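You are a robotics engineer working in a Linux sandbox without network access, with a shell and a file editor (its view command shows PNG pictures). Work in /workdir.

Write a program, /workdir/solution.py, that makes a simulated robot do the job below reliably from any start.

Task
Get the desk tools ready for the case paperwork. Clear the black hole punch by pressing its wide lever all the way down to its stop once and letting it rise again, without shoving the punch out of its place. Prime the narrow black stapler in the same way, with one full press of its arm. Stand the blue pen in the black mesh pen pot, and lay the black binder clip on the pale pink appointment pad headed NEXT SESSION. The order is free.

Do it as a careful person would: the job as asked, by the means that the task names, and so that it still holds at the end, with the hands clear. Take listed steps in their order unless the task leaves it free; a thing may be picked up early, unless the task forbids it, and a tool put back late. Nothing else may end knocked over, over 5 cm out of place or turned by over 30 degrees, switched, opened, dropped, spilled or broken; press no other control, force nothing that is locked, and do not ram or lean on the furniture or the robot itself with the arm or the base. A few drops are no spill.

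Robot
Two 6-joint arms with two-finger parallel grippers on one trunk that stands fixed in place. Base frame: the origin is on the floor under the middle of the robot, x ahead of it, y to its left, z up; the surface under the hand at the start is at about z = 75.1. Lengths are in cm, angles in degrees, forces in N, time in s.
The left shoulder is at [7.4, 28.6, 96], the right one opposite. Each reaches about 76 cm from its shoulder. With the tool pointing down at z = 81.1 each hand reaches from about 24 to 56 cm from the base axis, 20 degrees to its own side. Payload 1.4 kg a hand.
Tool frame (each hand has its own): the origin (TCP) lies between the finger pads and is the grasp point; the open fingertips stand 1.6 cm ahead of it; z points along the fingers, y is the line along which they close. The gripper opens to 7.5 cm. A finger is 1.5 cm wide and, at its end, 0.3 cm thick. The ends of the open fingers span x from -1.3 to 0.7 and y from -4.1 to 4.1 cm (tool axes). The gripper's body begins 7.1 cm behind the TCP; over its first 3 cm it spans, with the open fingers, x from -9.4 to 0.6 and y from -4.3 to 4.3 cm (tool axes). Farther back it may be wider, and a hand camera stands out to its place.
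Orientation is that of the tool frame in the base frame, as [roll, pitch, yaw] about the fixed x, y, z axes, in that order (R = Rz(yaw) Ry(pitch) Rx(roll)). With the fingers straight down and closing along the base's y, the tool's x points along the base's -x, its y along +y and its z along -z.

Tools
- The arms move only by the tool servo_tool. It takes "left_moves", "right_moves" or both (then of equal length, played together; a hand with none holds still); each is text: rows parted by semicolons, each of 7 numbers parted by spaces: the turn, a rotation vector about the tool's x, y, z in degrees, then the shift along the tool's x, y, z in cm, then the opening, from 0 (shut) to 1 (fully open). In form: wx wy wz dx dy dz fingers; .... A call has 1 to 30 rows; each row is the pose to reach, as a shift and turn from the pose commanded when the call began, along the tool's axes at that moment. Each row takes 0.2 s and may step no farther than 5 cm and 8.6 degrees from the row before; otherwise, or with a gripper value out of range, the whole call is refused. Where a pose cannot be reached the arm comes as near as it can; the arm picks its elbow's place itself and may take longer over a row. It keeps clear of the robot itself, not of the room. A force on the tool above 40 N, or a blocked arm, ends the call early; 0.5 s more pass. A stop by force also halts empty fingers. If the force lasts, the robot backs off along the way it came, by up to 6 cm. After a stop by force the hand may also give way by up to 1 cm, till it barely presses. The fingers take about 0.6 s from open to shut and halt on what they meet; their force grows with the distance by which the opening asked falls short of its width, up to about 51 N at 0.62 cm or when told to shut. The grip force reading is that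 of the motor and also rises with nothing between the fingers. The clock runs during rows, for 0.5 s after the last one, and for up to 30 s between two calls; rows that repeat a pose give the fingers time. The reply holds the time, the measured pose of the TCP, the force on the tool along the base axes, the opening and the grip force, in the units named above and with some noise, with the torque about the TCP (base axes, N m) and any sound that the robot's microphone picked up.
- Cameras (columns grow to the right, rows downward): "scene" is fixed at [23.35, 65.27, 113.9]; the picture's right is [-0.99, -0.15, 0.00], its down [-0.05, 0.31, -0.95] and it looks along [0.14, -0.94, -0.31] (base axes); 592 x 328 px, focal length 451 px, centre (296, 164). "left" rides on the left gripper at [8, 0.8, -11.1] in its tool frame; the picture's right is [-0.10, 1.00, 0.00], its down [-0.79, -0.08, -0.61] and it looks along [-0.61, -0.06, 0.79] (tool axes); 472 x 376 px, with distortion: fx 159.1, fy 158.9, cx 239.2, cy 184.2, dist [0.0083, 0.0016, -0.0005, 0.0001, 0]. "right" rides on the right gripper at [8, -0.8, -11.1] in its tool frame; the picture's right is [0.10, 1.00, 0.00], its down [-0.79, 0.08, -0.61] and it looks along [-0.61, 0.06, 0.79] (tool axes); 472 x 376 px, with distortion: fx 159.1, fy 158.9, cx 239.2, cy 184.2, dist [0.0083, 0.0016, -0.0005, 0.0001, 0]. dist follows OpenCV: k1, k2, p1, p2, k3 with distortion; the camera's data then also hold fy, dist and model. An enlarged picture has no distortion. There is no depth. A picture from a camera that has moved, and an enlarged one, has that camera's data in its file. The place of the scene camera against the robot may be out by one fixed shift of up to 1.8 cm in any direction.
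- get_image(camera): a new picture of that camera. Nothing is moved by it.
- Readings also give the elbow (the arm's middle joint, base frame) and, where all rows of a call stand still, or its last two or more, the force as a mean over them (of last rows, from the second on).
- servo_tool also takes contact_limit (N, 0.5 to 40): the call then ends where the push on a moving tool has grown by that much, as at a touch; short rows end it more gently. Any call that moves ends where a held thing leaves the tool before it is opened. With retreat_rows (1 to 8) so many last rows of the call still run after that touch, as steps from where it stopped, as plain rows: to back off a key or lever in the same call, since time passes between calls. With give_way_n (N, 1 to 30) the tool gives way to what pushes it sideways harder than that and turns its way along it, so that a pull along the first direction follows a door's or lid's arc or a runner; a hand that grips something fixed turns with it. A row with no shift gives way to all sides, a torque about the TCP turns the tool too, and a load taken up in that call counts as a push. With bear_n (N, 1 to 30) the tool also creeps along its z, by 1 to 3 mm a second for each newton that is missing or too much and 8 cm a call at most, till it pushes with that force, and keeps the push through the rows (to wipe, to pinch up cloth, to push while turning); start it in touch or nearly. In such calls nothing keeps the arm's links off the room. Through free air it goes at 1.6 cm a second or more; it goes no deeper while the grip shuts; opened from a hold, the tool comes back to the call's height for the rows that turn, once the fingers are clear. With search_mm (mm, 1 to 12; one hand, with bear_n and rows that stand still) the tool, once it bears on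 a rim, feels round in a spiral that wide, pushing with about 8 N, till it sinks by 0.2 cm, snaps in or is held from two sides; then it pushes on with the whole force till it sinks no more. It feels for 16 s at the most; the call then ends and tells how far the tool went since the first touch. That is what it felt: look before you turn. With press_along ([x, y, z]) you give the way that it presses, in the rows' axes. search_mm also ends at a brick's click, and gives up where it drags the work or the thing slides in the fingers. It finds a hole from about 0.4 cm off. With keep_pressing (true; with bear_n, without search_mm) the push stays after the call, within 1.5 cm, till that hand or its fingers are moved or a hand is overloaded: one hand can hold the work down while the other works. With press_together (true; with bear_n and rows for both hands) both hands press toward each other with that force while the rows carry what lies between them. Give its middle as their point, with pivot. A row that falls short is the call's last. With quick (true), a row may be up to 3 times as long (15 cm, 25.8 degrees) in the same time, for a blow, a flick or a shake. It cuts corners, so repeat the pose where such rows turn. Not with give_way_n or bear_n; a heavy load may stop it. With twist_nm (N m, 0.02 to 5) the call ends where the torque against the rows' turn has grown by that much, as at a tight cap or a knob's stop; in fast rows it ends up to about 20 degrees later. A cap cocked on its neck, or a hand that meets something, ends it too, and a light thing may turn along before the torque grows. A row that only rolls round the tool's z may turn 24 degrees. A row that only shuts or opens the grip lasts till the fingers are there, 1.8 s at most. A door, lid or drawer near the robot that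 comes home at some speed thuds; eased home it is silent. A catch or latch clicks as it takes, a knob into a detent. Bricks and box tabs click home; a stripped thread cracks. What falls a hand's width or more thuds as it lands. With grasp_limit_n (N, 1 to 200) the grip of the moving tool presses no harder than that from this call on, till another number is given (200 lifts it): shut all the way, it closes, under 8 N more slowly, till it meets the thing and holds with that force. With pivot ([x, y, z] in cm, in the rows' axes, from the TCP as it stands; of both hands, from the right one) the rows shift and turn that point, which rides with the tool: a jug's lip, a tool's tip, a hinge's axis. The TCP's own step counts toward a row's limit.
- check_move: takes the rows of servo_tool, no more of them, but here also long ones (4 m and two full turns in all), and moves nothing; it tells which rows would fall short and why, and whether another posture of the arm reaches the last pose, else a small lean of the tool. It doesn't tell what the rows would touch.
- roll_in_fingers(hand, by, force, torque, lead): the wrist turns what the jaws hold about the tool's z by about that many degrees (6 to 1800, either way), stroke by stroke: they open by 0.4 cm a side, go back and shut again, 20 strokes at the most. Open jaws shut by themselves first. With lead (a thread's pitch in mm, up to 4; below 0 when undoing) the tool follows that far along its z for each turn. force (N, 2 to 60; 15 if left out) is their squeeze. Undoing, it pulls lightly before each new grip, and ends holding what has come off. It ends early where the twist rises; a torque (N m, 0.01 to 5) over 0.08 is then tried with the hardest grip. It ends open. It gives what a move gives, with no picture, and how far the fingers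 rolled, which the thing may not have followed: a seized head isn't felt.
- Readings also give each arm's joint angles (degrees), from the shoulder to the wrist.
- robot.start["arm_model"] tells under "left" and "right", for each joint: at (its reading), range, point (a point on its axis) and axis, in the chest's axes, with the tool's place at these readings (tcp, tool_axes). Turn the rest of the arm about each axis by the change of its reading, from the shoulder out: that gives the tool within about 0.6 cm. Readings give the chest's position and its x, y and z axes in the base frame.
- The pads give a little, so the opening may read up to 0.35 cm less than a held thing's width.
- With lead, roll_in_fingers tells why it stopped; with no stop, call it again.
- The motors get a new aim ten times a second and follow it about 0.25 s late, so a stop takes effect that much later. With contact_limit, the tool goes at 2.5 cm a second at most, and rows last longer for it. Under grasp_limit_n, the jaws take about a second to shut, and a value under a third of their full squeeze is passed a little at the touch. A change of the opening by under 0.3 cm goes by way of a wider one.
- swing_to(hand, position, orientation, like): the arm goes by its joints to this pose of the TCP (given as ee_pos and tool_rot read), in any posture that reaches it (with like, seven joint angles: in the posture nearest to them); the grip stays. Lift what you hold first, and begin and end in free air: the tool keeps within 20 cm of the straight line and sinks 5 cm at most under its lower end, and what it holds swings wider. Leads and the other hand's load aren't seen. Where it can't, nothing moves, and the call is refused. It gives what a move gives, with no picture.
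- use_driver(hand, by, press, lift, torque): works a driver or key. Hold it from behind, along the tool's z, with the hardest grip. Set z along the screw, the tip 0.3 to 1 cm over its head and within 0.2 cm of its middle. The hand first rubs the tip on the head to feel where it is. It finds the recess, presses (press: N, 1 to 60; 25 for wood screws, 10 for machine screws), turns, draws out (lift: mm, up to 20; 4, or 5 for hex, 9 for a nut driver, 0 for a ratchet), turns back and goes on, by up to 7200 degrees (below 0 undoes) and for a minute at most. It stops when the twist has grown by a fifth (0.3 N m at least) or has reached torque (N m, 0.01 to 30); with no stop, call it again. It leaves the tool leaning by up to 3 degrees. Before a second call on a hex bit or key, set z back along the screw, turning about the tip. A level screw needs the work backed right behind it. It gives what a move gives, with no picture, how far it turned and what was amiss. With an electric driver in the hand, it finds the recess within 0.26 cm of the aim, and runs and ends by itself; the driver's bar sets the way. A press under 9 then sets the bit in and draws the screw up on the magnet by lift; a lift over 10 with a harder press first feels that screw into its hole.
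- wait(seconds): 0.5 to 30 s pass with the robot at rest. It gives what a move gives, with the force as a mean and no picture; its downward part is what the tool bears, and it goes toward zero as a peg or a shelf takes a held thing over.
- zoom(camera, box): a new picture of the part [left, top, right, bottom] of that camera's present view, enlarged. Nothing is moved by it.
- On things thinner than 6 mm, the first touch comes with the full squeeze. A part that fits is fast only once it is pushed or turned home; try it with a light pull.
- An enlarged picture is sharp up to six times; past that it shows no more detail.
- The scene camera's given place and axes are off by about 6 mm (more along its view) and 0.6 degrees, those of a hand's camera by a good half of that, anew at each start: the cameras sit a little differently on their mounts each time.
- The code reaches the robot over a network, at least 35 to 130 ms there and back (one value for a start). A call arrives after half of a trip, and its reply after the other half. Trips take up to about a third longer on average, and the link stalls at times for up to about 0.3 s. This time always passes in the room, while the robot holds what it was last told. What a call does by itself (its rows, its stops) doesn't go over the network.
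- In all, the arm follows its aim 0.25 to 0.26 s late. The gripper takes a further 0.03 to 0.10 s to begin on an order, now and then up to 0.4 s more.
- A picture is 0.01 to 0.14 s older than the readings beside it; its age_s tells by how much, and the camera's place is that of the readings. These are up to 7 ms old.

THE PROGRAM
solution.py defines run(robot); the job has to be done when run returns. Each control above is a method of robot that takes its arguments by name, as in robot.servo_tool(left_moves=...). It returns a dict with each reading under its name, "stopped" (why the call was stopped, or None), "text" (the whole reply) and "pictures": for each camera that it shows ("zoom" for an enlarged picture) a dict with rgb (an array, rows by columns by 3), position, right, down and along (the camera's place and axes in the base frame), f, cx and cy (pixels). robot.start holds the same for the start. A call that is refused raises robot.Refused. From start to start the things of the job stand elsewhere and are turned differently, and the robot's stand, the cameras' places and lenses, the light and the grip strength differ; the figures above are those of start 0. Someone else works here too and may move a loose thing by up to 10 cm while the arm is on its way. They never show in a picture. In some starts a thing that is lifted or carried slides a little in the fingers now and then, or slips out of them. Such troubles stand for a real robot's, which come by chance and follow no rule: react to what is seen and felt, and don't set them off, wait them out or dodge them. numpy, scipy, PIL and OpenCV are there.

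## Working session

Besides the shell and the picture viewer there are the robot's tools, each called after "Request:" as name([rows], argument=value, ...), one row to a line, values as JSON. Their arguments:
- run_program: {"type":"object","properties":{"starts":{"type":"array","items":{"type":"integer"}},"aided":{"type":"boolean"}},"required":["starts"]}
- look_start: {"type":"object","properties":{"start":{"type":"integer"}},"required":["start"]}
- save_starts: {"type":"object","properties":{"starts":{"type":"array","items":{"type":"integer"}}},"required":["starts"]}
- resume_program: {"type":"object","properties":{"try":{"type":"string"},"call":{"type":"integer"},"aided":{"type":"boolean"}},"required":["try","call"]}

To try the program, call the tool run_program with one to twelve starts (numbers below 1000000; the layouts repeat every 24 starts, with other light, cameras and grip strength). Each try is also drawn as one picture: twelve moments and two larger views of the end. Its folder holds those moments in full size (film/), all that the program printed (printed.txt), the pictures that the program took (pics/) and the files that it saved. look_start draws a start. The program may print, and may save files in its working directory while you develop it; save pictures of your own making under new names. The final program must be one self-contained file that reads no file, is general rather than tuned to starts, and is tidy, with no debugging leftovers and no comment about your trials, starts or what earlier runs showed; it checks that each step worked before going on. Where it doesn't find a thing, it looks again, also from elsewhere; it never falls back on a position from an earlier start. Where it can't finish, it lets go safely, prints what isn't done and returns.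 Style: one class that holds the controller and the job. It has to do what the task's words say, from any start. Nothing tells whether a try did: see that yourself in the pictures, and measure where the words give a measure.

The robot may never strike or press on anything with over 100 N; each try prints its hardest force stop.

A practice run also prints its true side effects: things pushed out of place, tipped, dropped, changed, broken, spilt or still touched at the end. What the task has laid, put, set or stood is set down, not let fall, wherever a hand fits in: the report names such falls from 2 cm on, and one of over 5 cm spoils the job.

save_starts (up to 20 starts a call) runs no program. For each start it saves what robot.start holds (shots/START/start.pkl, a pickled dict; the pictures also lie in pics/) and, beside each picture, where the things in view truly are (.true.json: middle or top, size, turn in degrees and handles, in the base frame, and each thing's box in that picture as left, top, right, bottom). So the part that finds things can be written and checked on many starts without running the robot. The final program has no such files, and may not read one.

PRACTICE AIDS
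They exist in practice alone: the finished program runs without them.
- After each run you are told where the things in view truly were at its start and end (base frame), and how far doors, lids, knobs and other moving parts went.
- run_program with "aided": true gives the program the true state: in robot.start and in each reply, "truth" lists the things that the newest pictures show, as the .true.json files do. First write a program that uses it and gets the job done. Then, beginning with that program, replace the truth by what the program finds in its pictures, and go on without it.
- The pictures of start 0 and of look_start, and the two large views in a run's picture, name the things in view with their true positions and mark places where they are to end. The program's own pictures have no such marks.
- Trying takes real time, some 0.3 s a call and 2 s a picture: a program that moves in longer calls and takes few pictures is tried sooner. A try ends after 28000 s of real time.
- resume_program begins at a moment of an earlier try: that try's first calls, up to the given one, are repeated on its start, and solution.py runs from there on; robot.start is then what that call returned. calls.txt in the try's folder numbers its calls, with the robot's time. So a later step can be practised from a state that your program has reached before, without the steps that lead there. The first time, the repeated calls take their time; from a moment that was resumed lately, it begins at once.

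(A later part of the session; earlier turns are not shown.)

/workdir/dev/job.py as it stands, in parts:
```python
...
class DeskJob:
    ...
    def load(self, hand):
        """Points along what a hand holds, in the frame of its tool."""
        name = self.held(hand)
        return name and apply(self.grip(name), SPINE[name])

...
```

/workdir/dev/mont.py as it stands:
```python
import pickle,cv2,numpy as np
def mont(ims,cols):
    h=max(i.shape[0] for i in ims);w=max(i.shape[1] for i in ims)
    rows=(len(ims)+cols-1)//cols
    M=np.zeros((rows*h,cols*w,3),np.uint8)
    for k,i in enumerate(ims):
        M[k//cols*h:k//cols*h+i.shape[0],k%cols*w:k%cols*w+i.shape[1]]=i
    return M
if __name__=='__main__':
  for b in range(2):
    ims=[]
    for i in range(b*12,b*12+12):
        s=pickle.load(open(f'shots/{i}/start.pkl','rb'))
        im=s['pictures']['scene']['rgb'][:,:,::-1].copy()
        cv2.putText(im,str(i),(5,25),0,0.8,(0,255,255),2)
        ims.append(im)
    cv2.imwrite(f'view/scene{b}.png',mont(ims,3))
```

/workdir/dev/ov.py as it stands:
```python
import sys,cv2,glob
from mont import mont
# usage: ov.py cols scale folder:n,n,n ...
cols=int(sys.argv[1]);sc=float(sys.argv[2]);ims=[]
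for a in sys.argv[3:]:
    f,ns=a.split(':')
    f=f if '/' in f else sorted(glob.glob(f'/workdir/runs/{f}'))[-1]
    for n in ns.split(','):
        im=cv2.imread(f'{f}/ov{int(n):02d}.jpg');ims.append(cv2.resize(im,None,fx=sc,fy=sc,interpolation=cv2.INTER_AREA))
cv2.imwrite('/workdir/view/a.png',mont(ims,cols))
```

Request:
run_program(starts=[99,102,103,108,110,112,113,114], aided=true)

```text
start 99: the program ran to its end; ended at 235 s after 138 calls; force stops 0; side effects: none; picture: runs/015_start99/film.png
truly, at the start (base frame, cm): hole punch lever middle [44.0, -11.8, 80.9], turned to -0.0 degrees (shut 0.0, open 16.0); stapler arm middle [31.0, -21.3, 79.2], turned to -0.0 degrees (shut 0.0, open 9.0); pen middle [55.9, 15.0, 75.6], turned 47.0 degrees; pen pot top [60.7, 5.0, 75.5], turned -172.0 degrees; binder clip middle [40.8, 6.2, 75.9], turned 95.0 degrees; appointment pad middle [67.8, -12.6, 75.5], turned -109.0 degrees; yellow tapping pad middle [29.0, -46.0, 79.4], slid to -0.0 (shut 0.0, open 0.6); red tapping pad middle [24.1, -50.9, 79.4], slid to -0.0 (shut 0.0, open 0.6); zero button middle [30.1, -54.5, 79.3], slid to -0.0 (shut 0.0, open 0.6); green tapping pad middle [33.9, -41.0, 79.4], slid to -0.0 (shut 0.0, open 0.6); tap counter middle [31.8, -48.8, 76.9], turned -135.0 degrees; counter pointer middle [37.0, -47.4, 78.9], turned to 0.0 degrees (shut 0.0, open 243.0); dial middle [17.3, -59.0, 79.9], turned to 0.0 degrees (shut 0.0, open 355.0); kitchen timer middle [17.3, -59.0, 76.8], turned -135.0 degrees; metronome weight middle [49.7, -60.9, 89.8], slid to -0.0 (shut -3.0, open 2.8); tall glass middle [11.3, -66.5, 83.0], turned -135.0 degrees
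truly, at the end (base frame, cm): hole punch lever middle [44.0, -11.8, 80.9], turned to -0.0 degrees (shut 0.0, open 16.0); stapler arm middle [31.0, -21.3, 79.2], turned to -0.0 degrees (shut 0.0, open 9.0); pen middle [62.7, 4.3, 82.2], turned 146.0 degrees; pen pot top [60.7, 5.0, 75.5], turned -172.0 degrees; binder clip middle [67.3, -12.7, 76.8], turned 105.0 degrees; appointment pad middle [67.8, -12.6, 75.5], turned -109.0 degrees; yellow tapping pad middle [29.0, -46.0, 79.4], slid to -0.0 (shut 0.0, open 0.6); green tapping pad middle [33.9, -41.0, 79.4], slid to -0.0 (shut 0.0, open 0.6); red tapping pad middle [24.1, -50.9, 79.4], slid to -0.0 (shut 0.0, open 0.6); counter pointer middle [37.0, -47.4, 78.9], turned to 0.0 degrees (shut 0.0, open 243.0); tap counter middle [31.8, -48.8, 76.9], turned -135.0 degrees; zero button middle [30.1, -54.5, 79.3], slid to -0.0 (shut 0.0, open 0.6); dial middle [17.3, -59.0, 79.9], turned to 0.0 degrees (shut 0.0, open 355.0); stapler middle [31.1, -21.2, 76.7], turned -135.0 degrees; kitchen timer middle [17.3, -59.0, 76.8], turned -135.0 degrees; metronome weight middle [49.7, -60.9, 89.8], slid to -0.0 (shut -3.0, open 2.8)
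truly, parts that move: hole punch lever turns from 0 (shut) to 16 (open) degrees: -0 at the start, -0 to 16 on the way, -0 at the end; stapler arm turns from 0 (shut) to 9 (open) degrees: -0 at the start, -0 to 9 on the way, -0 at the end; yellow tapping pad slides from 0 (shut) to 6 (open) mm: -0 at the start, -0 to -0 on the way, -0 at the end; red tapping pad slides from 0 (shut) to 6 (open) mm: -0 at the start, -0 to -0 on the way, -0 at the end; zero button slides from 0 (shut) to 6 (open) mm: -0 at the start, -0 to -0 on the way, -0 at the end; green tapping pad slides from 0 (shut) to 6 (open) mm: -0 at the start, -0 to -0 on the way, -0 at the end; counter pointer turns from 0 (shut) to 243 (open) degrees: 0 at the start, 0 to 0 on the way, 0 at the end; dial turns from 0 (shut) to 355 (open) degrees: 0 at the start, 0 to 0 on the way, 0 at the end

start 102: the program ran to its end; ended at 252 s after 147 calls; force stops 0; side effects: none; picture: runs/015_start102/film.png
truly, at the start (base frame, cm): hole punch lever middle [46.4, -2.3, 80.9], turned to -0.0 degrees (shut 0.0, open 16.0); stapler arm middle [33.5, -11.8, 79.2], turned to -0.0 degrees (shut 0.0, open 9.0); pen middle [53.1, 20.2, 75.6], turned -77.0 degrees; pen pot top [64.8, 12.3, 75.5], turned -34.0 degrees; binder clip middle [34.3, 5.3, 75.9], turned -156.0 degrees; appointment pad middle [65.3, -6.6, 75.5], turned -19.0 degrees; yellow tapping pad middle [25.5, -42.4, 79.4], slid to -0.0 (shut 0.0, open 0.6); zero button middle [26.5, -51.0, 79.3], slid to -0.0 (shut 0.0, open 0.6); counter pointer middle [33.5, -43.9, 78.9], turned to 0.0 degrees (shut 0.0, open 243.0); red tapping pad middle [20.5, -47.4, 79.4], slid to -0.0 (shut 0.0, open 0.6); green tapping pad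 middle [30.4, -37.5, 79.4], slid to -0.0 (shut 0.0, open 0.6); tap counter middle [28.3, -45.2, 76.9], turned -135.0 degrees; dial middle [13.8, -55.5, 79.9], turned to 0.0 degrees (shut 0.0, open 355.0); kitchen timer middle [13.8, -55.5, 76.8], turned -135.0 degrees; index card middle [29.0, -61.5, 75.2], turned -133.0 degrees; metronome middle [49.2, -60.4, 86.0], turned -135.0 degrees
truly, at the end (base frame, cm): hole punch lever middle [46.5, -2.3, 80.9], turned to -0.0 degrees (shut 0.0, open 16.0); stapler arm middle [33.5, -11.8, 79.2], turned to -0.0 degrees (shut 0.0, open 9.0); pen middle [65.3, 12.5, 81.3], turned 177.0 degrees; pen pot top [64.8, 12.3, 75.5], turned -34.0 degrees; binder clip middle [64.3, -7.3, 76.8], turned 111.0 degrees; appointment pad middle [65.3, -6.6, 75.5], turned -19.0 degrees; yellow tapping pad middle [25.5, -42.4, 79.4], slid to -0.0 (shut 0.0, open 0.6); green tapping pad middle [30.4, -37.5, 79.4], slid to -0.0 (shut 0.0, open 0.6); counter pointer middle [33.5, -43.9, 78.9], turned to 0.0 degrees (shut 0.0, open 243.0); red tapping pad middle [20.5, -47.4, 79.4], slid to -0.0 (shut 0.0, open 0.6); zero button middle [26.5, -51.0, 79.3], slid to -0.0 (shut 0.0, open 0.6); tap counter middle [28.3, -45.2, 76.9], turned -135.0 degrees; dial middle [13.8, -55.5, 79.9], turned to 0.0 degrees (shut 0.0, open 355.0); kitchen timer middle [13.8, -55.5, 76.8], turned -135.0 degrees; metronome catch middle [43.7, -57.0, 77.9], slid to 2.8 (shut 0.0, open 2.8); index card middle [29.0, -61.5, 75.2], turned -133.0 degrees
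truly, parts that move: hole punch lever turns from 0 (shut) to 16 (open) degrees: -0 at the start, -0 to 16 on the way, -0 at the end; stapler arm turns from 0 (shut) to 9 (open) degrees: -0 at the start, -0 to 9 on the way, -0 at the end; yellow tapping pad slides from 0 (shut) to 6 (open) mm: -0 at the start, -0 to -0 on the way, -0 at the end; zero button slides from 0 (shut) to 6 (open) mm: -0 at the start, -0 to -0 on the way, -0 at the end; counter pointer turns from 0 (shut) to 243 (open) degrees: 0 at the start, 0 to 0 on the way, 0 at the end; red tapping pad slides from 0 (shut) to 6 (open) mm: -0 at the start, -0 to -0 on the way, -0 at the end; green tapping pad slides from 0 (shut) to 6 (open) mm: -0 at the start, -0 to -0 on the way, -0 at the end; dial turns from 0 (shut) to 355 (open) degrees: 0 at the start, 0 to 0 on the way, 0 at the end

start 103: the program ran to its end; ended at 238 s after 147 calls; force stops 0; side effects: none; picture: runs/015_start103/film.png
truly, at the start (base frame, cm): hole punch lever middle [47.0, -1.7, 80.9], turned to -0.0 degrees (shut 0.0, open 16.0); stapler arm middle [34.1, -11.2, 79.2], turned to -0.0 degrees (shut 0.0, open 9.0); pen middle [55.9, 19.0, 75.6], turned 84.0 degrees; pen pot top [62.8, 10.6, 75.5], turned 141.0 degrees; binder clip middle [32.6, 2.1, 75.9], turned 152.0 degrees; appointment pad middle [62.5, -11.0, 75.5], turned 120.0 degrees; stapler middle [34.2, -11.1, 76.7], turned -135.0 degrees; hole punch middle [47.7, -2.5, 77.0], turned -135.0 degrees; green tapping pad middle [30.4, -37.5, 79.4], slid to -0.0 (shut 0.0, open 0.6); yellow tapping pad middle [25.5, -42.4, 79.4], slid to -0.0 (shut 0.0, open 0.6); pen pot middle [62.8, 10.6, 80.0], turned 141.0 degrees; counter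 pointer middle [33.5, -43.9, 78.9], turned to 0.0 degrees (shut 0.0, open 243.0); tap counter middle [28.3, -45.3, 76.9], turned -135.0 degrees; red tapping pad middle [20.5, -47.4, 79.4], slid to -0.0 (shut 0.0, open 0.6)
truly, at the end (base frame, cm): hole punch lever middle [47.0, -1.7, 80.9], turned to -0.0 degrees (shut 0.0, open 16.0); stapler arm middle [34.1, -11.2, 79.2], turned to -0.0 degrees (shut 0.0, open 9.0); pen middle [64.5, 9.7, 82.1], turned -20.0 degrees; pen pot top [62.8, 10.6, 75.5], turned 141.0 degrees; binder clip middle [62.5, -11.1, 76.8], turned 109.0 degrees; appointment pad middle [62.5, -11.0, 75.5], turned 120.0 degrees; yellow tapping pad middle [25.5, -42.4, 79.4], slid to -0.0 (shut 0.0, open 0.6); green tapping pad middle [30.4, -37.5, 79.4], slid to -0.0 (shut 0.0, open 0.6); counter pointer middle [33.5, -43.9, 78.9], turned to 0.0 degrees (shut 0.0, open 243.0); red tapping pad middle [20.5, -47.4, 79.4], slid to -0.0 (shut 0.0, open 0.6); zero button middle [26.5, -51.0, 79.3], slid to -0.0 (shut 0.0, open 0.6); tap counter middle [28.3, -45.3, 76.9], turned -135.0 degrees; dial middle [13.8, -55.5, 79.9], turned to 0.0 degrees (shut 0.0, open 355.0); kitchen timer middle [13.8, -55.5, 76.8], turned -135.0 degrees; metronome catch middle [43.7, -57.0, 77.9], slid to 2.8 (shut 0.0, open 2.8); index card middle [29.0, -61.5, 75.2], turned -133.0 degrees
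truly, parts that move: hole punch lever turns from 0 (shut) to 16 (open) degrees: -0 at the start, -0 to 16 on the way, -0 at the end; stapler arm turns from 0 (shut) to 9 (open) degrees: -0 at the start, -0 to 9 on the way, -0 at the end; green tapping pad slides from 0 (shut) to 6 (open) mm: -0 at the start, -0 to -0 on the way, -0 at the end; yellow tapping pad slides from 0 (shut) to 6 (open) mm: -0 at the start, -0 to -0 on the way, -0 at the end; counter pointer turns from 0 (shut) to 243 (open) degrees: 0 at the start, 0 to 0 on the way, 0 at the end; red tapping pad slides from 0 (shut) to 6 (open) mm: -0 at the start, -0 to -0 on the way, -0 at the end; top desk drawer slides from 0 (shut) to 400 (open) mm: 0 at the start, 0 to 0 on the way, 0 at the end; zero button slides from 0 (shut) to 6 (open) mm: -0 at the start, -0 to -0 on the way, -0 at the end

start 108: the program ran to its end; ended at 369 s after 201 calls; force stops 0; side effects: none; picture: runs/015_start108/film.png
truly, at the start (base frame, cm): hole punch lever middle [39.0, -2.7, 80.9], turned to -0.0 degrees (shut 0.0, open 16.0); stapler arm middle [26.1, -12.1, 79.2], turned to -0.0 degrees (shut 0.0, open 9.0); pen middle [47.7, 11.0, 75.6], turned 169.0 degrees; pen pot top [63.6, 13.5, 75.5], turned 137.0 degrees; binder clip middle [32.7, 5.8, 75.9], turned 44.0 degrees; appointment pad middle [54.4, -11.6, 75.5], turned 146.0 degrees; stapler middle [26.2, -12.0, 76.7], turned -135.0 degrees; hole punch middle [39.7, -3.4, 77.0], turned -135.0 degrees; green tapping pad middle [30.4, -37.5, 79.4], slid to -0.0 (shut 0.0, open 0.6); yellow tapping pad middle [25.5, -42.4, 79.4], slid to -0.0 (shut 0.0, open 0.6); counter pointer middle [33.5, -43.9, 78.9], turned to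 0.0 degrees (shut 0.0, open 243.0); ink pad middle [57.5, -26.4, 75.7], turned -135.0 degrees; tap counter middle [28.3, -45.2, 76.9], turned -135.0 degrees; red tapping pad middle [20.5, -47.4, 79.4], slid to -0.0 (shut 0.0, open 0.6); zero button middle [26.5, -51.0, 79.3], slid to -0.0 (shut 0.0, open 0.6); ink pad lid middle [62.7, -31.6, 75.3], turned to 180.0 degrees (shut 0.0, open 180.0)
truly, at the end (base frame, cm): hole punch lever middle [39.0, -2.6, 80.9], turned to -0.0 degrees (shut 0.0, open 16.0); stapler arm middle [26.1, -12.1, 79.2], turned to -0.0 degrees (shut 0.0, open 9.0); pen middle [64.0, 13.5, 81.3], turned 165.0 degrees; pen pot top [63.6, 13.5, 75.5], turned 137.0 degrees; binder clip middle [54.6, -11.4, 76.8], turned -68.0 degrees; appointment pad middle [54.5, -11.6, 75.5], turned 146.0 degrees; yellow tapping pad middle [25.5, -42.4, 79.4], slid to -0.0 (shut 0.0, open 0.6); green tapping pad middle [30.4, -37.5, 79.4], slid to -0.0 (shut 0.0, open 0.6); counter pointer middle [33.5, -43.9, 78.9], turned to 0.0 degrees (shut 0.0, open 243.0); red tapping pad middle [20.5, -47.4, 79.4], slid to -0.0 (shut 0.0, open 0.6); zero button middle [26.5, -51.0, 79.3], slid to -0.0 (shut 0.0, open 0.6); tap counter middle [28.3, -45.2, 76.9], turned -135.0 degrees; dial middle [13.8, -55.5, 79.9], turned to 0.0 degrees (shut 0.0, open 355.0); kitchen timer middle [13.8, -55.5, 76.8], turned -135.0 degrees; metronome catch middle [43.7, -57.0, 77.9], slid to 2.8 (shut 0.0, open 2.8); index card middle [29.0, -61.5, 75.2], turned -133.0 degrees
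truly, parts that move: hole punch lever turns from 0 (shut) to 16 (open) degrees: -0 at the start, -0 to 16 on the way, -0 at the end; stapler arm turns from 0 (shut) to 9 (open) degrees: -0 at the start, -0 to 9 on the way, -0 at the end; green tapping pad slides from 0 (shut) to 6 (open) mm: -0 at the start, -0 to -0 on the way, -0 at the end; yellow tapping pad slides from 0 (shut) to 6 (open) mm: -0 at the start, -0 to -0 on the way, -0 at the end; counter pointer turns from 0 (shut) to 243 (open) degrees: 0 at the start, 0 to 0 on the way, 0 at the end; red tapping pad slides from 0 (shut) to 6 (open) mm: -0 at the start, -0 to -0 on the way, -0 at the end; zero button slides from 0 (shut) to 6 (open) mm: -0 at the start, -0 to -0 on the way, -0 at the end; ink pad lid turns from 0 (shut) to 180 (open) degrees: 180 at the start, 180 to 180 on the way, 180 at the end

start 110: the program ran to its end; ended at 249 s after 166 calls; force stops 0; side effects: none; picture: runs/015_start110/film.png
truly, at the start (base frame, cm): hole punch lever middle [39.3, -9.4, 80.9], turned to -0.0 degrees (shut 0.0, open 16.0); stapler arm middle [26.3, -18.9, 79.2], turned to -0.0 degrees (shut 0.0, open 9.0); pen middle [33.9, 5.7, 75.6], turned -29.0 degrees; pen pot top [50.1, 9.4, 75.5], turned 177.0 degrees; binder clip middle [29.1, -5.6, 75.9], turned -160.0 degrees; appointment pad middle [59.1, -14.0, 75.5], turned 39.0 degrees; stapler middle [26.4, -18.8, 76.7], turned -135.0 degrees; pen pot middle [50.1, 9.4, 80.0], turned 177.0 degrees; hole punch middle [40.0, -10.2, 77.0], turned -135.0 degrees; green tapping pad middle [30.4, -37.5, 79.4], slid to -0.0 (shut 0.0, open 0.6); yellow tapping pad middle [25.5, -42.4, 79.4], slid to -0.0 (shut 0.0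, open 0.6); counter pointer middle [33.5, -43.9, 78.9], turned to 0.0 degrees (shut 0.0, open 243.0); tap counter middle [28.3, -45.3, 76.9], turned -135.0 degrees; red tapping pad middle [20.5, -47.4, 79.4], slid to -0.0 (shut 0.0, open 0.6)
truly, at the end (base frame, cm): hole punch lever middle [39.3, -9.4, 80.9], turned to -0.0 degrees (shut 0.0, open 16.0); stapler arm middle [26.4, -18.9, 79.2], turned to -0.0 degrees (shut 0.0, open 9.0); pen middle [50.1, 10.1, 81.3], turned -129.0 degrees; pen pot top [50.1, 9.4, 75.5], turned 177.0 degrees; binder clip middle [59.0, -14.6, 76.8], turned 107.0 degrees; appointment pad middle [59.1, -14.0, 75.5], turned 39.0 degrees; yellow tapping pad middle [25.5, -42.4, 79.4], slid to -0.0 (shut 0.0, open 0.6); green tapping pad middle [30.4, -37.5, 79.4], slid to -0.0 (shut 0.0, open 0.6); counter pointer middle [33.5, -43.9, 78.9], turned to 0.0 degrees (shut 0.0, open 243.0); red tapping pad middle [20.5, -47.4, 79.4], slid to -0.0 (shut 0.0, open 0.6); zero button middle [26.5, -51.0, 79.3], slid to -0.0 (shut 0.0, open 0.6); tap counter middle [28.3, -45.3, 76.9], turned -135.0 degrees; metronome weight middle [46.1, -57.4, 89.8], slid to -0.0 (shut -3.0, open 2.8); dial middle [13.8, -55.5, 79.9], turned to 0.0 degrees (shut 0.0, open 355.0); kitchen timer middle [13.8, -55.5, 76.8], turned -135.0 degrees; index card middle [29.0, -61.5, 75.2], turned -133.0 degrees
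truly, parts that move: hole punch lever turns from 0 (shut) to 16 (open) degrees: -0 at the start, -0 to 16 on the way, -0 at the end; stapler arm turns from 0 (shut) to 9 (open) degrees: -0 at the start, -0 to 9 on the way, -0 at the end; green tapping pad slides from 0 (shut) to 6 (open) mm: -0 at the start, -0 to -0 on the way, -0 at the end; yellow tapping pad slides from 0 (shut) to 6 (open) mm: -0 at the start, -0 to -0 on the way, -0 at the end; counter pointer turns from 0 (shut) to 243 (open) degrees: 0 at the start, 0 to 0 on the way, 0 at the end; red tapping pad slides from 0 (shut) to 6 (open) mm: -0 at the start, -0 to -0 on the way, -0 at the end; top desk drawer slides from 0 (shut) to 400 (open) mm: 0 at the start, 0 to 0 on the way, 0 at the end; zero button slides from 0 (shut) to 6 (open) mm: -0 at the start, -0 to -0 on the way, -0 at the end

start 112: the program ran to its end; ended at 314 s after 176 calls; force stops 0; side effects: none; picture: runs/015_start112/film.png
truly, at the start (base frame, cm): hole punch lever middle [40.2, -8.5, 80.9], turned to -0.0 degrees (shut 0.0, open 16.0); stapler arm middle [27.3, -18.0, 79.2], turned to -0.0 degrees (shut 0.0, open 9.0); pen middle [46.0, 16.2, 75.6], turned 92.0 degrees; pen pot top [52.2, 3.8, 75.5], turned -71.0 degrees; binder clip middle [22.6, -2.5, 75.9], turned -40.0 degrees; appointment pad middle [66.2, -18.8, 75.5], turned -39.0 degrees; stapler middle [27.4, -17.9, 76.7], turned -135.0 degrees; green tapping pad middle [30.4, -37.5, 79.4], slid to -0.0 (shut 0.0, open 0.6); hole punch middle [40.9, -9.3, 77.0], turned -135.0 degrees; yellow tapping pad middle [25.5, -42.4, 79.4], slid to -0.0 (shut 0.0, open 0.6); counter pointer middle [33.5, -43.9, 78.9], turned to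 0.0 degrees (shut 0.0, open 243.0); tap counter middle [28.3, -45.3, 76.9], turned -135.0 degrees; pen pot middle [52.2, 3.8, 80.0], turned -71.0 degrees; red tapping pad middle [20.5, -47.4, 79.4], slid to -0.0 (shut 0.0, open 0.6); zero button middle [26.5, -51.0, 79.3], slid to -0.0 (shut 0.0, open 0.6); ink pad middle [58.7, -32.3, 75.7], turned -135.0 degrees
truly, at the end (base frame, cm): hole punch lever middle [40.2, -8.5, 80.9], turned to -0.0 degrees (shut 0.0, open 16.0); stapler arm middle [27.3, -18.0, 79.2], turned to -0.0 degrees (shut 0.0, open 9.0); pen middle [52.5, 3.2, 81.3], turned -42.0 degrees; pen pot top [52.2, 3.8, 75.5], turned -71.0 degrees; binder clip middle [66.1, -19.3, 76.8], turned -77.0 degrees; appointment pad middle [66.2, -18.8, 75.5], turned -39.0 degrees; yellow tapping pad middle [25.5, -42.4, 79.4], slid to -0.0 (shut 0.0, open 0.6); green tapping pad middle [30.4, -37.5, 79.4], slid to -0.0 (shut 0.0, open 0.6); counter pointer middle [33.5, -43.9, 78.9], turned to 0.0 degrees (shut 0.0, open 243.0); red tapping pad middle [20.5, -47.4, 79.4], slid to -0.0 (shut 0.0, open 0.6); tap counter middle [28.3, -45.3, 76.9], turned -135.0 degrees; zero button middle [26.5, -51.0, 79.3], slid to -0.0 (shut 0.0, open 0.6); metronome weight middle [46.1, -57.4, 89.8], slid to -0.0 (shut -3.0, open 2.8); dial middle [13.8, -55.5, 79.9], turned to 0.0 degrees (shut 0.0, open 355.0); kitchen timer middle [13.8, -55.5, 76.8], turned -135.0 degrees; stapler middle [27.4, -17.9, 76.7], turned -135.0 degrees
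truly, parts that move: hole punch lever turns from 0 (shut) to 16 (open) degrees: -0 at the start, -0 to 16 on the way, -0 at the end; stapler arm turns from 0 (shut) to 9 (open) degrees: -0 at the start, -0 to 9 on the way, -0 at the end; green tapping pad slides from 0 (shut) to 6 (open) mm: -0 at the start, -0 to -0 on the way, -0 at the end; yellow tapping pad slides from 0 (shut) to 6 (open) mm: -0 at the start, -0 to -0 on the way, -0 at the end; counter pointer turns from 0 (shut) to 243 (open) degrees: 0 at the start, 0 to 0 on the way, 0 at the end; red tapping pad slides from 0 (shut) to 6 (open) mm: -0 at the start, -0 to -0 on the way, -0 at the end; zero button slides from 0 (shut) to 6 (open) mm: -0 at the start, -0 to -0 on the way, -0 at the end; ink pad lid turns from 0 (shut) to 180 (open) degrees: 180 at the start, 180 to 180 on the way, 180 at the end

start 113: the program ran to its end; ended at 218 s after 130 calls; force stops 0; side effects: none; picture: runs/015_start113/film.png
truly, at the start (base frame, cm): hole punch lever middle [39.5, -2.2, 80.9], turned to -0.0 degrees (shut 0.0, open 16.0); stapler arm middle [26.6, -11.6, 79.2], turned to -0.0 degrees (shut 0.0, open 9.0); pen middle [46.7, 21.6, 75.6], turned 47.0 degrees; pen pot top [60.2, 15.1, 75.5], turned -179.0 degrees; binder clip middle [21.1, 1.5, 75.9], turned 149.0 degrees; appointment pad middle [45.7, -18.8, 75.5], turned 120.0 degrees; stapler middle [26.7, -11.5, 76.7], turned -135.0 degrees; hole punch middle [40.2, -2.9, 77.0], turned -135.0 degrees; green tapping pad middle [30.4, -30.4, 79.4], slid to -0.0 (shut 0.0, open 0.6); yellow tapping pad middle [25.5, -35.4, 79.4], slid to -0.0 (shut 0.0, open 0.6); counter pointer middle [33.5, -36.8, 78.9],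 turned to 0.0 degrees (shut 0.0, open 243.0); pen pot middle [60.2, 15.1, 80.0], turned -179.0 degrees; tap counter middle [28.3, -38.2, 76.9], turned -135.0 degrees; red tapping pad middle [20.5, -40.3, 79.4], slid to -0.0 (shut 0.0, open 0.6); ink pad middle [58.0, -25.9, 75.7], turned -135.0 degrees; zero button middle [26.5, -43.9, 79.3], slid to -0.0 (shut 0.0, open 0.6)
truly, at the end (base frame, cm): hole punch lever middle [39.5, -2.1, 80.9], turned to -0.0 degrees (shut 0.0, open 16.0); stapler arm middle [26.6, -11.6, 79.2], turned to -0.0 degrees (shut 0.0, open 9.0); pen middle [62.3, 15.0, 82.2], turned 167.0 degrees; pen pot top [60.3, 15.1, 75.5], turned -179.0 degrees; binder clip middle [45.8, -19.1, 76.8], turned 107.0 degrees; appointment pad middle [45.7, -18.8, 75.5], turned 120.0 degrees; zero button middle [26.5, -43.9, 79.3], slid to -0.0 (shut 0.0, open 0.6); yellow tapping pad middle [25.5, -35.4, 79.4], slid to -0.0 (shut 0.0, open 0.6); red tapping pad middle [20.5, -40.3, 79.4], slid to -0.0 (shut 0.0, open 0.6); counter pointer middle [33.5, -36.8, 78.9], turned to 0.0 degrees (shut 0.0, open 243.0); tap counter middle [28.3, -38.2, 76.9], turned -135.0 degrees; green tapping pad middle [30.4, -30.4, 79.4], slid to -0.0 (shut 0.0, open 0.6); metronome weight middle [46.1, -50.3, 89.8], slid to -0.0 (shut -3.0, open 2.8); dial middle [13.8, -48.4, 79.9], turned to 0.0 degrees (shut 0.0, open 355.0); kitchen timer middle [13.8, -48.4, 76.8], turned -135.0 degrees; index card middle [29.0, -54.4, 75.2], turned -133.0 degrees
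truly, parts that move: hole punch lever turns from 0 (shut) to 16 (open) degrees: -0 at the start, -0 to 16 on the way, -0 at the end; stapler arm turns from 0 (shut) to 9 (open) degrees: -0 at the start, -0 to 9 on the way, -0 at the end; green tapping pad slides from 0 (shut) to 6 (open) mm: -0 at the start, -0 to -0 on the way, -0 at the end; yellow tapping pad slides from 0 (shut) to 6 (open) mm: -0 at the start, -0 to -0 on the way, -0 at the end; counter pointer turns from 0 (shut) to 243 (open) degrees: 0 at the start, 0 to 0 on the way, 0 at the end; red tapping pad slides from 0 (shut) to 6 (open) mm: -0 at the start, -0 to -0 on the way, -0 at the end; zero button slides from 0 (shut) to 6 (open) mm: -0 at the start, -0 to -0 on the way, -0 at the end; metronome rod turns from -34 (shut) to 34 (open) degrees: -0 at the start, -0 to -0 on the way, -0 at the end

start 114: the program ran to its end; ended at 313 s after 177 calls; force stops 0; side effects: none; picture: runs/015_start114/film.png
truly, at the start (base frame, cm): hole punch lever middle [44.6, -4.1, 80.9], turned to -0.0 degrees (shut 0.0, open 16.0); stapler arm middle [31.7, -13.6, 79.2], turned to -0.0 degrees (shut 0.0, open 9.0); pen middle [53.7, 14.4, 75.6], turned 60.0 degrees; pen pot top [55.4, 2.6, 75.5], turned 126.0 degrees; binder clip middle [27.0, 2.0, 75.9], turned -72.0 degrees; appointment pad middle [52.8, -17.5, 75.5], turned -28.0 degrees; stapler middle [31.8, -13.5, 76.7], turned -135.0 degrees; hole punch middle [45.3, -4.9, 77.0], turned -135.0 degrees; green tapping pad middle [30.4, -37.5, 79.4], slid to -0.0 (shut 0.0, open 0.6); pen pot middle [55.4, 2.6, 80.0], turned 126.0 degrees; yellow tapping pad middle [25.5, -42.4, 79.4], slid to -0.0 (shut 0.0, open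 0.6); counter pointer middle [33.5, -43.9, 78.9], turned to 0.0 degrees (shut 0.0, open 243.0); tap counter middle [28.3, -45.2, 76.9], turned -135.0 degrees; ink pad middle [63.1, -27.9, 75.7], turned -135.0 degrees
truly, at the end (base frame, cm): hole punch lever middle [44.6, -4.1, 80.9], turned to -0.0 degrees (shut 0.0, open 16.0); stapler arm middle [31.7, -13.6, 79.2], turned to -0.0 degrees (shut 0.0, open 9.0); pen middle [55.9, 2.2, 81.4], turned -24.0 degrees; pen pot top [55.4, 2.6, 75.5], turned 126.0 degrees; binder clip middle [52.9, -18.0, 76.8], turned -75.0 degrees; appointment pad middle [52.8, -17.5, 75.5], turned -28.0 degrees; yellow tapping pad middle [25.5, -42.4, 79.4], slid to -0.0 (shut 0.0, open 0.6); green tapping pad middle [30.4, -37.5, 79.4], slid to -0.0 (shut 0.0, open 0.6); counter pointer middle [33.5, -43.9, 78.9], turned to 0.0 degrees (shut 0.0, open 243.0); red tapping pad middle [20.5, -47.4, 79.4], slid to -0.0 (shut 0.0, open 0.6); zero button middle [26.5, -51.0, 79.3], slid to -0.0 (shut 0.0, open 0.6); tap counter middle [28.3, -45.2, 76.9], turned -135.0 degrees; dial middle [13.8, -55.5, 79.9], turned to 0.0 degrees (shut 0.0, open 355.0); kitchen timer middle [13.8, -55.5, 76.8], turned -135.0 degrees; index card middle [29.0, -61.5, 75.2], turned -133.0 degrees; hourglass middle [55.9, -46.0, 81.3], turned -135.0 degrees
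truly, parts that move: hole punch lever turns from 0 (shut) to 16 (open) degrees: -0 at the start, -0 to 16 on the way, -0 at the end; stapler arm turns from 0 (shut) to 9 (open) degrees: -0 at the start, -0 to 9 on the way, -0 at the end; green tapping pad slides from 0 (shut) to 6 (open) mm: -0 at the start, -0 to -0 on the way, -0 at the end; yellow tapping pad slides from 0 (shut) to 6 (open) mm: -0 at the start, -0 to -0 on the way, -0 at the end; counter pointer turns from 0 (shut) to 243 (open) degrees: 0 at the start, 0 to 0 on the way, 0 at the end; top desk drawer slides from 0 (shut) to 400 (open) mm: 0 at the start, 0 to 0 on the way, 0 at the end; red tapping pad slides from 0 (shut) to 6 (open) mm: -0 at the start, -0 to -0 on the way, -0 at the end; zero button slides from 0 (shut) to 6 (open) mm: -0 at the start, -0 to -0 on the way, -0 at the end
```

```bash
cd /workdir/dev && python3 summ.py 015 700
```

```text
99(L3): sta:r p10 [8 80.94/17] pun:r p10 [13 81.92/19] cli:r p25 (0.08/4N) cli>:r p45 (0.31/1N) !!Trouble: the right hand is held up (short of its aim). RECOVER @92 pen:l p-20 (0.58/5N) pen>:l p61 pen>:l p60 (-0.1/2N) cpu11
102(L6): sta:r p10 [8 81.39/14] pun:r p15 [14 82.10/20] cli:r p25 l-6 (0.33/1N) cli>:r p45 (0.07/3N) !!Trouble: the right hand is held up (short of its aim). RECOVER @98 pen:l p-10 (0.49/2N) pen>:l p66 pen>:l p60 (0.11/1N) cpu13
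103(L7): sta:r p10 [8 81.29/13] pun:r p15 [12 82.17/14] cli:r p30 (0.16/3N) cli>:r p35 (1.12/0N) pen:l p-5 (0.42/4N) pen>:l p63 pen>:l p61 (0.06/2N) cpu13
108(L12): sta:r p10 [7 81.47/13] pun:r p10 [13 82.04/19] cli:r p10 FIND clip@76 cli:r p10 (0.02/1N) cli>:r p15 (-0.21/2N) pen:l p10 (0.49/3N) !!Trouble: the pen is not to be seen in the fingers. RECOVER @152 SET_ASIDE left@153 (-0.08/2N) pen:l p-20 l9 (0.74/5N) pen>:l p57 pen>:l p60 (0./1N) cpu26
110(L14): sta:r p10 [8 81.26/21] pun:r p10 [12 82.17/22] cli:r p20 FIND clip@84 cli:r p15 (0.22/4N) cli>:r p25 (0.16/2N) pen:r p-10 (1.08/6N) pen>:r p60 pen>:r p62 (-0.24/2N) cpu16
112(L16): sta:r p10 [7 81.36/15] pun:r p10 [12 82.00/20] cli:l p-10 (-0.06/2N) SET_ASIDE left@83 (0.31/3N) cli:r p20 (-0.18/2N) cli>:r p30 (-0.28/1N) pen:l p-10 FIND pen@128 pen:l p-10 (0.47/4N) pen>:l p65 (-0.06/2N) cpu19
113(L17): sta:r p10 [8 81.42/17] pun:r p10 [13 82.06/21] cli:r p-5 l6 (0.59/3N) cli>:r p-0 (0.06/2N) pen:l p-20 (0.73/6N) pen>:l p61 pen>:l p60 (-0.02/2N) cpu13
114(L18): sta:r p10 [8 81.40/13] pun:r p10 [13 82.20/19] cli:r p-5 FIND clip@71 cli:r p-5 (0.1/2N) !!Trouble: the clip is not in the right hand. RECOVER @108 cli:r p5 FIND clip@114 cli:r p-0 (0.1/2N) cli>:r p5 (-0.2/1N) pen:l p-5 l-9 (0.76/4N) pen>:l p70 pen>:l p71 (-0.12/2N) cpu19
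```

```bash
cd /workdir/dev && cat > calls.py <<'EOF'
import sys,pickle,numpy as np
s,c=pickle.load(open(f'/workdir/runs/{sys.argv[1]}/log.pkl','rb'))
for i in range(int(sys.argv[2])-1,min(int(sys.argv[3]),len(c))):
    n,k,r=c[i]
    T={t['name']:t for t in r.get('truth',[]) or []}
    tt=' '.join(f"{m[:4]}{T[m]['centre']}" for m in sys.argv[4:] for m in [{'clip':'binder clip'}.get(m,m)] if m in T)
    if n!='servo_tool': print(i+1,n,k.get('camera'),tt);continue
    h='left' if 'left_moves' in k else 'right';rows=k[h+'_moves'].split(';')
    print(i+1,f"t{r['clock']}",h[0],len(rows),np.round([float(x) for x in rows[-1].split()],1).tolist(),r[h+'_ee_pos'],'J',np.delete(r[h+'_joint angles'],2).round().tolist(),'F',r[h+'_ft_force'],'gap',r[h+'_finger_gap'],r['stopped'] or '',tt,[l for l in r['text'].split('\n') if any(w in l for w in('sound','short','reach','heard','left the','note'))])
EOF
python3 calls.py 015_start99 86 95 clip; echo; python3 calls.py 015_start102 94 100 clip; echo; python3 calls.py 015_start114 96 118 clip
```

```text
86 t127.5 r 9 [1.0, -0.4, 0.6, 3.7, -0.5, 4.4, 0.0] [67.71, -12.39, 81.09] J [16.0, 64.0, 55.0, 16.0, 90.0, 0.0] F [-1.9, -0.4, 1.3] gap 3.12  bind[66.7, -12.6, 79.2] []
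87 t129.5 r 7 [0.3, -0.2, 0.6, 1.3, -0.1, 1.4, 0.0] [68.03, -12.5, 79.7] J [16.0, 66.0, 56.0, 13.0, 90.0, 1.0] F [-2.8, 0.6, 1.7] gap 3.12  bind[67.1, -12.7, 77.8] []
88 t131.1 r 5 [-0.0, 0.4, -0.1, 0.5, 0.1, 0.2, 0.0] [68.24, -12.38, 79.5] J [16.0, 66.0, 56.0, 11.0, 90.0, 1.0] F [-4.7, -1.0, 2.0] gap 3.12  bind[67.2, -12.7, 77.8] []
89 t132.7 r 5 [-0.0, 1.4, -0.1, 0.5, 0.0, -0.1, 0.0] [68.2, -12.42, 79.46] J [16.0, 66.0, 56.0, 11.0, 90.0, 1.0] F [-12.3, -3.1, 2.4] gap 3.12  bind[67.2, -12.7, 77.7] []
90 t133.9 r 3 [0.0, 0.0, 0.0, -0.2, 0.0, -0.2, 0.0] [68.11, -12.46, 79.48] J [16.0, 66.0, 56.0, 12.0, 90.0, 1.0] F [-5.8, -1.8, 1.1] gap 3.12  bind[67.1, -12.7, 77.7] []
91 t135.7 r 3 [0.0, 0.0, 0.0, 0.0, 0.0, 0.0, 0.6] [68.3, -12.31, 79.68] J [16.0, 66.0, 56.0, 11.0, 90.0, 1.0] F [-0.3, -0.5, -0.4] gap 4.84  bind[67.3, -12.7, 76.8] ["right hand out of reach, approached as far as the arm can: row 1 (row 1: the arm can't take that pose from this posture; short by 0.0 cm and 4.0 degrees)"]
92 t138.5 r 11 [-0.0, 0.0, 0.0, -5.9, 0.1, -5.4, 0.6] [66.97, -12.82, 84.6] J [16.0, 58.0, 59.0, 17.0, 90.0, 1.0] F [2.6, 0.1, -2.4] gap 4.84  bind[67.3, -12.7, 76.8] []
93 t141.3 r 11 [-0.0, 0.0, 0.0, -5.8, 0.1, -5.5, 0.6] [66.99, -12.84, 92.96] J [16.0, 55.0, 45.0, 33.0, 90.0, 1.0] F [-2.0, -0.8, -2.0] gap 4.84  bind[67.3, -12.7, 76.8] []
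94 t143.9 r 9 [-0.5, 17.8, -0.5, 7.5, 0.8, -4.4, 1.0] [58.98, -14.49, 90.72] J [16.0, 50.0, 53.0, 48.0, 90.0, 1.0] F [6.2, 2.0, 1.8] gap 7.49  bind[67.3, -12.7, 76.8] []
95 zoom right bind[67.3, -12.7, 76.8]

94 t141.4 r 5 [-0.3, 1.1, -0.2, 0.6, 0.2, -0.0, 0.0] [66.13, -6.71, 78.86] J [22.0, 66.0, 56.0, 12.0, 90.0, -3.0] F [1.9, 0.6, 1.7] gap 3.18  bind[64.7, -7.2, 77.5] []
95 t143.0 r 5 [-0.1, 1.3, 0.2, 0.5, 0.1, -0.1, 0.0] [65.85, -6.78, 78.73] J [22.0, 67.0, 55.0, 13.0, 90.0, -3.0] F [0.5, 0.7, 2.3] gap 3.18  bind[64.4, -7.3, 77.5] []
96 t144.6 r 5 [0.0, 0.4, 0.2, 0.2, 0.0, 0.0, 0.0] [65.81, -6.85, 78.67] J [22.0, 67.0, 55.0, 14.0, 90.0, -3.0] F [-0.4, 0.0, 3.1] gap 3.18  bind[64.3, -7.3, 77.4] []
97 t146.0 r 3 [0.0, 0.0, 0.0, 0.0, 0.0, 0.0, 0.6] [65.37, -7.02, 78.23] J [22.0, 67.0, 55.0, 14.0, 90.0, -3.0] F [-0.6, 0.9, 1.8] gap 4.77  bind[64.3, -7.3, 76.8] []
98 t148.8 r 11 [0.0, -0.0, 0.0, -5.5, -0.3, -5.8, 0.6] [64.54, -7.3, 83.08] J [22.0, 64.0, 47.0, 29.0, 90.0, -3.0] F [-1.4, -0.2, -1.8] gap 4.77  bind[64.3, -7.3, 76.8] []
99 t151.2 r 9 [0.0, -0.0, 0.0, -3.8, -0.2, -4.6, 0.6] [64.6, -7.38, 89.34] J [21.0, 63.0, 35.0, 42.0, 90.0, -3.0] F [-1.3, 0.2, -1.5] gap 4.77  bind[64.3, -7.3, 76.8] []
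100 t153.8 r 9 [-0.4, 12.5, 0.2, 5.5, 1.2, -5.7, 1.0] [57.2, -9.49, 90.35] J [22.0, 51.0, 51.0, 50.0, 91.0, -2.0] F [3.4, 1.1, -1.5] gap 7.47  bind[64.3, -7.3, 76.8] []

96 t159.1 l 25 [-5.0, 3.5, -43.9, 31.2, 21.0, -10.3, 1.0] [26.95, 40.99, 98.65] J [-25.0, -3.0, 105.0, 73.0, 90.0, -16.0] F [2.8, 1.3, 1.8] gap 7.49  bind[27.0, 2.0, 75.9] []
97 t165.6 r 29 [2.1, 9.2, -27.4, 11.4, 40.5, 13.6, 0.6] [26.07, 1.22, 85.82] J [52.0, 38.0, 83.0, 63.0, 88.0, 37.0] F [-0.1, 0.8, 1.3] gap 4.79  bind[27.0, 2.0, 75.9] []
98 t166.6 r 2 [0.6, 0.9, -0.0, 0.3, 0.1, 0.8, 0.6] [25.79, 1.06, 84.89] J [52.0, 39.0, 84.0, 62.0, 88.0, 37.0] F [0.7, 0.7, 1.6] gap 4.79  bind[27.0, 2.0, 75.9] []
99 zoom right bind[27.0, 2.0, 75.9]
100 t169.1 r 9 [0.1, 0.1, -0.1, -0.2, 0.4, 5.3, 0.6] [25.38, 1.26, 79.61] J [53.0, 43.0, 89.0, 53.0, 88.0, 38.0] F [-0.3, -0.3, 0.8] gap 4.79  bind[26.2, -6.7, 75.9] []
101 zoom right bind[26.2, -6.7, 75.9]
102 t170.2 r 2 [0.1, 0.3, -0.1, -0.0, -0.1, 0.6, 0.6] [25.17, 1.18, 78.96] J [53.0, 44.0, 89.0, 52.0, 88.0, 38.0] F [-0.4, -1.5, 1.4] gap 4.79  bind[26.2, -6.7, 75.9] []
103 t171.2 r 2 [-0.4, -0.3, 0.1, -0.2, -0.1, -0.1, 0.6] [25.38, 1.26, 78.87] J [53.0, 44.0, 89.0, 52.0, 88.0, 38.0] F [2.5, 3.6, -0.3] gap 4.79  bind[26.2, -6.7, 75.9] []
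104 t172.2 r 2 [0.1, -0.1, -0.1, 0.0, -0.1, -0.2, 0.6] [25.34, 1.17, 78.8] J [53.0, 44.0, 89.0, 52.0, 88.0, 38.0] F [1.1, 2.1, 0.2] gap 4.79  bind[26.2, -6.7, 75.9] []
105 t173.2 r 2 [-0.1, -0.2, -0.2, -0.0, -0.0, -0.2, 0.6] [25.33, 1.11, 78.81] J [53.0, 44.0, 89.0, 52.0, 88.0, 38.0] F [0.3, -0.2, -0.3] gap 4.79  bind[26.2, -6.7, 75.9] []
106 t175.2 r 7 [-0.2, -0.3, -0.2, -0.3, 0.1, 1.9, 0.6] [25.51, 1.33, 77.49] J [53.0, 46.0, 90.0, 49.0, 88.0, 38.0] F [-1.0, -1.8, 0.2] gap 4.79  bind[26.2, -6.7, 75.9] []
107 t176.7 r 5 [0.3, 0.4, 0.1, 0.1, -0.1, 0.6, 0.6] [25.33, 1.14, 77.03] J [53.0, 46.0, 91.0, 48.0, 88.0, 38.0] F [-0.8, -2.2, 2.2] gap 4.79  bind[26.2, -6.7, 75.9] []
108 t179.7 r 3 [0.0, 0.0, 0.0, 0.0, 0.0, 0.0, 0.0] [25.35, 1.09, 77.02] J [53.0, 46.0, 91.0, 48.0, 88.0, 38.0] F [-2.8, -3.0, 0.7] gap 0.0  bind[26.2, -6.7, 75.9] []
109 t181.1 r 3 [0.0, 0.0, 0.0, 0.0, 0.0, 0.0, 0.3] [25.35, 1.1, 77.02] J [53.0, 46.0, 91.0, 48.0, 88.0, 38.0] F [-1.3, -1.7, 2.0] gap 2.48  bind[26.2, -6.7, 75.9] []
110 t183.9 r 11 [-0.0, 0.1, 0.0, 0.8, -0.2, -7.9, 0.3] [25.21, 0.83, 83.89] J [53.0, 40.0, 85.0, 62.0, 88.0, 38.0] F [1.6, 2.6, -2.7] gap 2.48  bind[26.2, -6.7, 75.9] []
111 t186.5 r 7 [-1.4, -11.1, 0.2, 0.1, 0.2, -1.1, 0.6] [25.35, 1.22, 85.42] J [55.0, 30.0, 95.0, 52.0, 93.0, 40.0] F [2.1, 2.3, -1.3] gap 4.79  bind[26.2, -6.7, 75.9] []
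112 t187.5 r 2 [0.8, -0.1, 0.2, 0.2, -0.1, 0.4, 0.6] [25.31, 1.22, 85.32] J [55.0, 30.0, 95.0, 52.0, 93.0, 40.0] F [2.8, 1.9, 0.3] gap 4.79  bind[26.2, -6.7, 75.9] []
113 t188.5 r 2 [0.3, 0.3, -0.3, 0.2, -0.1, 0.3, 0.6] [25.11, 1.14, 85.08] J [56.0, 30.0, 96.0, 51.0, 94.0, 40.0] F [0.9, 1.5, -0.2] gap 4.79  bind[26.2, -6.7, 75.9] []
114 zoom right bind[26.2, -6.7, 75.9]
115 get_image right bind[26.2, -6.7, 75.9]
116 zoom right bind[26.2, -6.7, 75.9]
117 t193.3 r 13 [-0.3, 5.2, -11.6, 2.8, -8.5, -0.1, 0.6] [24.87, -7.73, 85.4] J [47.0, 20.0, 111.0, 50.0, 91.0, 21.0] F [-0.6, 0.8, 1.2] gap 4.79  bind[26.2, -6.7, 75.9] []
118 t194.3 r 2 [-0.4, 0.9, -0.1, 0.3, 0.0, 0.3, 0.6] [24.54, -7.89, 84.98] J [47.0, 20.0, 111.0, 50.0, 90.0, 21.0] F [-2.3, -1.4, 1.0] gap 4.79  bind[26.2, -6.7, 75.9] []
```

```bash
cd /workdir/dev && awk '/> pick pen/{f=1} f' ../runs/015_start108/log.txt | cut -c1-220 | head -24; python3 calls.py 015_start108 146 153 pen
```

```text
> pick pen c131
  plan_pick pen left [48.65 11.05 76.79] heading -11 pitch 10 lean 0 [24. 55. 72. 43. 92. 12.] 6.3s False
  pic43 c138 left f335: pen 0.87 [1.2 0.1 -1]
  pic44 c141 left f296: pen 0.75 [1.3 0.0 -1]
76.78/3   lower c149 off [0.01 0.01 0.49] F [-3.0, 0.7, 3.0]
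> look_at_held_pen left c151
  votes left 0.4 n845
Trouble: the pen is not to be seen in the fingers.
> recover c152
> pen_is_home c153
> set_aside left True c153
  lower c156 off [-0.06 -0.02 -0.08] F [1.4, -0.6, 2.3]
> pen_is_home c158
> pick pen c158
  plan_pick pen left [53.54 15.52 76.88] heading -101 pitch -20 lean 9 [ 29.  64.  61.  52. 112. -71.] 0.3s True
  pic45 c161 left f346: pot 0.92 [0.9 0.0 0] | pen 0.97 [1.1 0.1 -1]
  pic46 c165 left f285: pen 0.91 [1.2 0.1 -0]
77.12/5   lower c170 off [-0.13  0.05  0.74] F [3.5, -4.0, 5.4]
> look_at_held_pen left c172
  votes left 5.0 n845
  pic47 c173 left f159: pen 1.00
  gap 1.02 grip [4.68 0.03 4.02] angle -23 est [54.76 21.45 81.39] true [53.5, 21.1, 81.4] 63
  gap 1.02 grip [4.68 0.03 4.02] angle -23 est [54.76 21.45 81.39] true [53.5, 21.1, 81.4] 63
> stand_pen c173
146 t256.9 l 8 [-0.0, -0.3, 0.1, 0.2, -0.0, 2.1, 0.4] [48.19, 11.13, 77.28] J [24.0, 55.0, 70.0, 46.0, 91.0, 9.0] F [0.0, -0.2, 2.3] gap 2.83  pen[47.7, 11.0, 75.6] []
147 t258.5 l 5 [-0.2, 0.8, 0.1, 0.4, 0.1, 0.7, 0.4] [47.88, 11.26, 76.68] J [24.0, 56.0, 71.0, 46.0, 91.0, 9.0] F [-2.8, 1.5, 3.1] gap 2.83  pen[47.7, 11.0, 75.6] []
148 t260.1 l 5 [-0.1, 0.4, -0.0, 0.1, 0.0, 0.5, 0.4] [47.91, 11.3, 76.67] J [24.0, 56.0, 70.0, 46.0, 91.0, 9.0] F [-5.2, 2.6, 3.9] gap 2.83  pen[47.7, 11.0, 75.6] []
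149 t261.4 l 3 [0.0, 0.0, 0.0, -0.1, 0.0, -0.5, 0.4] [47.91, 11.3, 76.68] J [24.0, 56.0, 70.0, 46.0, 91.0, 9.0] F [-3.0, 0.7, 3.0] gap 2.83  pen[47.7, 11.0, 75.6] []
150 t263.4 l 3 [0.0, 0.0, 0.0, 0.0, 0.0, 0.0, 0.0] [47.94, 11.4, 76.69] J [24.0, 56.0, 70.0, 46.0, 92.0, 9.0] F [-3.9, 2.7, 2.5] gap 0.88  pen[47.8, 11.2, 75.5] []
151 t266.2 l 11 [-0.1, 0.0, 0.0, -1.1, 0.1, -7.9, 0.0] [47.5, 11.66, 82.89] J [24.0, 52.0, 63.0, 60.0, 92.0, 9.0] F [0.9, -0.2, -1.6] gap 0.88  pen[47.3, 11.4, 81.6] []
152 get_image left pen[47.3, 11.4, 81.6]
153 t269.1 l 11 [-0.1, 0.0, 0.0, -0.8, 0.1, -7.9, 0.0] [47.68, 11.6, 90.97] J [24.0, 51.0, 47.0, 77.0, 92.0, 9.0] F [-1.7, 1.0, -2.4] gap 0.88  pen[47.5, 11.3, 89.7] []
```

```bash
cd /workdir/dev && awk '/> pick clip/{f=1} f' ../runs/015_start114/log.txt | cut -c1-200 | head -24
```

```text
> pick clip c68
  plan_pick clip right [25.85  1.54 77.04] heading 17 pitch -5 lean 0 [53. 46. 90. 48. 87. 35.] 0.4s True
  pic24 c71 right f637: 
> find clip right c71
  pic25 c72 right f159: stapler 0.90 [0.1 0.1 -0] | pad 1.00 [-0.0 -0.4 -1]
  pic26 c75 left f159: stapler 0.98 [0.1 0.0 0] | pot 1.00 [0.3 -0.1 0] | pen 0.98 [0.3 0.1 0]
  pic27 c78 left f159: punch 0.95 [0.2 0.0 -0] | stapler 1.00 [0.1 -0.0 0] | pot 0.97 [0.2 -0.1 0] | pad 1.00 [-0.0 -0.3 -0] | pen 1.00 [0.3 0.1 0]
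  pic28 c80 left f159: punch 1.00 [0.2 0.0 -0] | stapler 0.98 [0.1 -0.0 0] | pad 0.77 [-0.0 -0.3 -0] | pen 0.97 [0.3 0.1 0]
  pic29 c84 right f159: punch 0.97 [0.2 0.0 -0] | stapler 1.00 [0.2 -0.0 0] | pot 0.97 [0.2 -0.1 0] | pad 1.00 [-0.0 -0.3 -0]
  pic30 c87 right f159: punch 1.00 [0.2 0.0 -0] | stapler 0.92 [0.2 0.0 0] | pad 0.99 [-0.0 -0.3 -0] | pen 0.74 [0.3 0.1 0]
  pic31 c89 right f159: punch 0.99 [0.2 0.0 -0] | pot 0.87 [0.2 -0.0 0] | pen 0.98 [0.2 0.1 0]
  pic32 c93 left f159: punch 0.92 [0.2 0.0 -0] | stapler 0.99 [0.2 -0.0 0] | pot 0.98 [0.2 -0.1 0] | pen 0.90 [0.2 0.1 0]
  pic33 c95 left f470: clip 0.92 [0.2 0.1 0]
  plan_pick clip right [25.77  1.58 77.04] heading 18 pitch -5 lean 0 [53. 46. 90. 48. 87. 34.] 0.4s True
  pic34 c99 right f637: clip 0.90 [0.0 0.1 0]
  pic35 c101 right f597: 
  lower c107 off [-0.08 -0.05  0.1 ] F [-0.8, -2.2, 2.2]
Trouble: the clip is not in the right hand.
> recover c108
> clip_is_home c110
> pick clip c110
  plan_pick clip right [25.28  1.51 77.05] heading 18 pitch 5 lean 0 [ 56.  39. 102.  35.  93.  37.] 0.7s True
  pic36 c114 right f637: 
> find clip right c114
```

```bash
cd /workdir/dev && python3 ov.py 4 0.47 '../runs/015_start114:24,25,26,27,29,33,34,35'
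```

```text
(no output)
```

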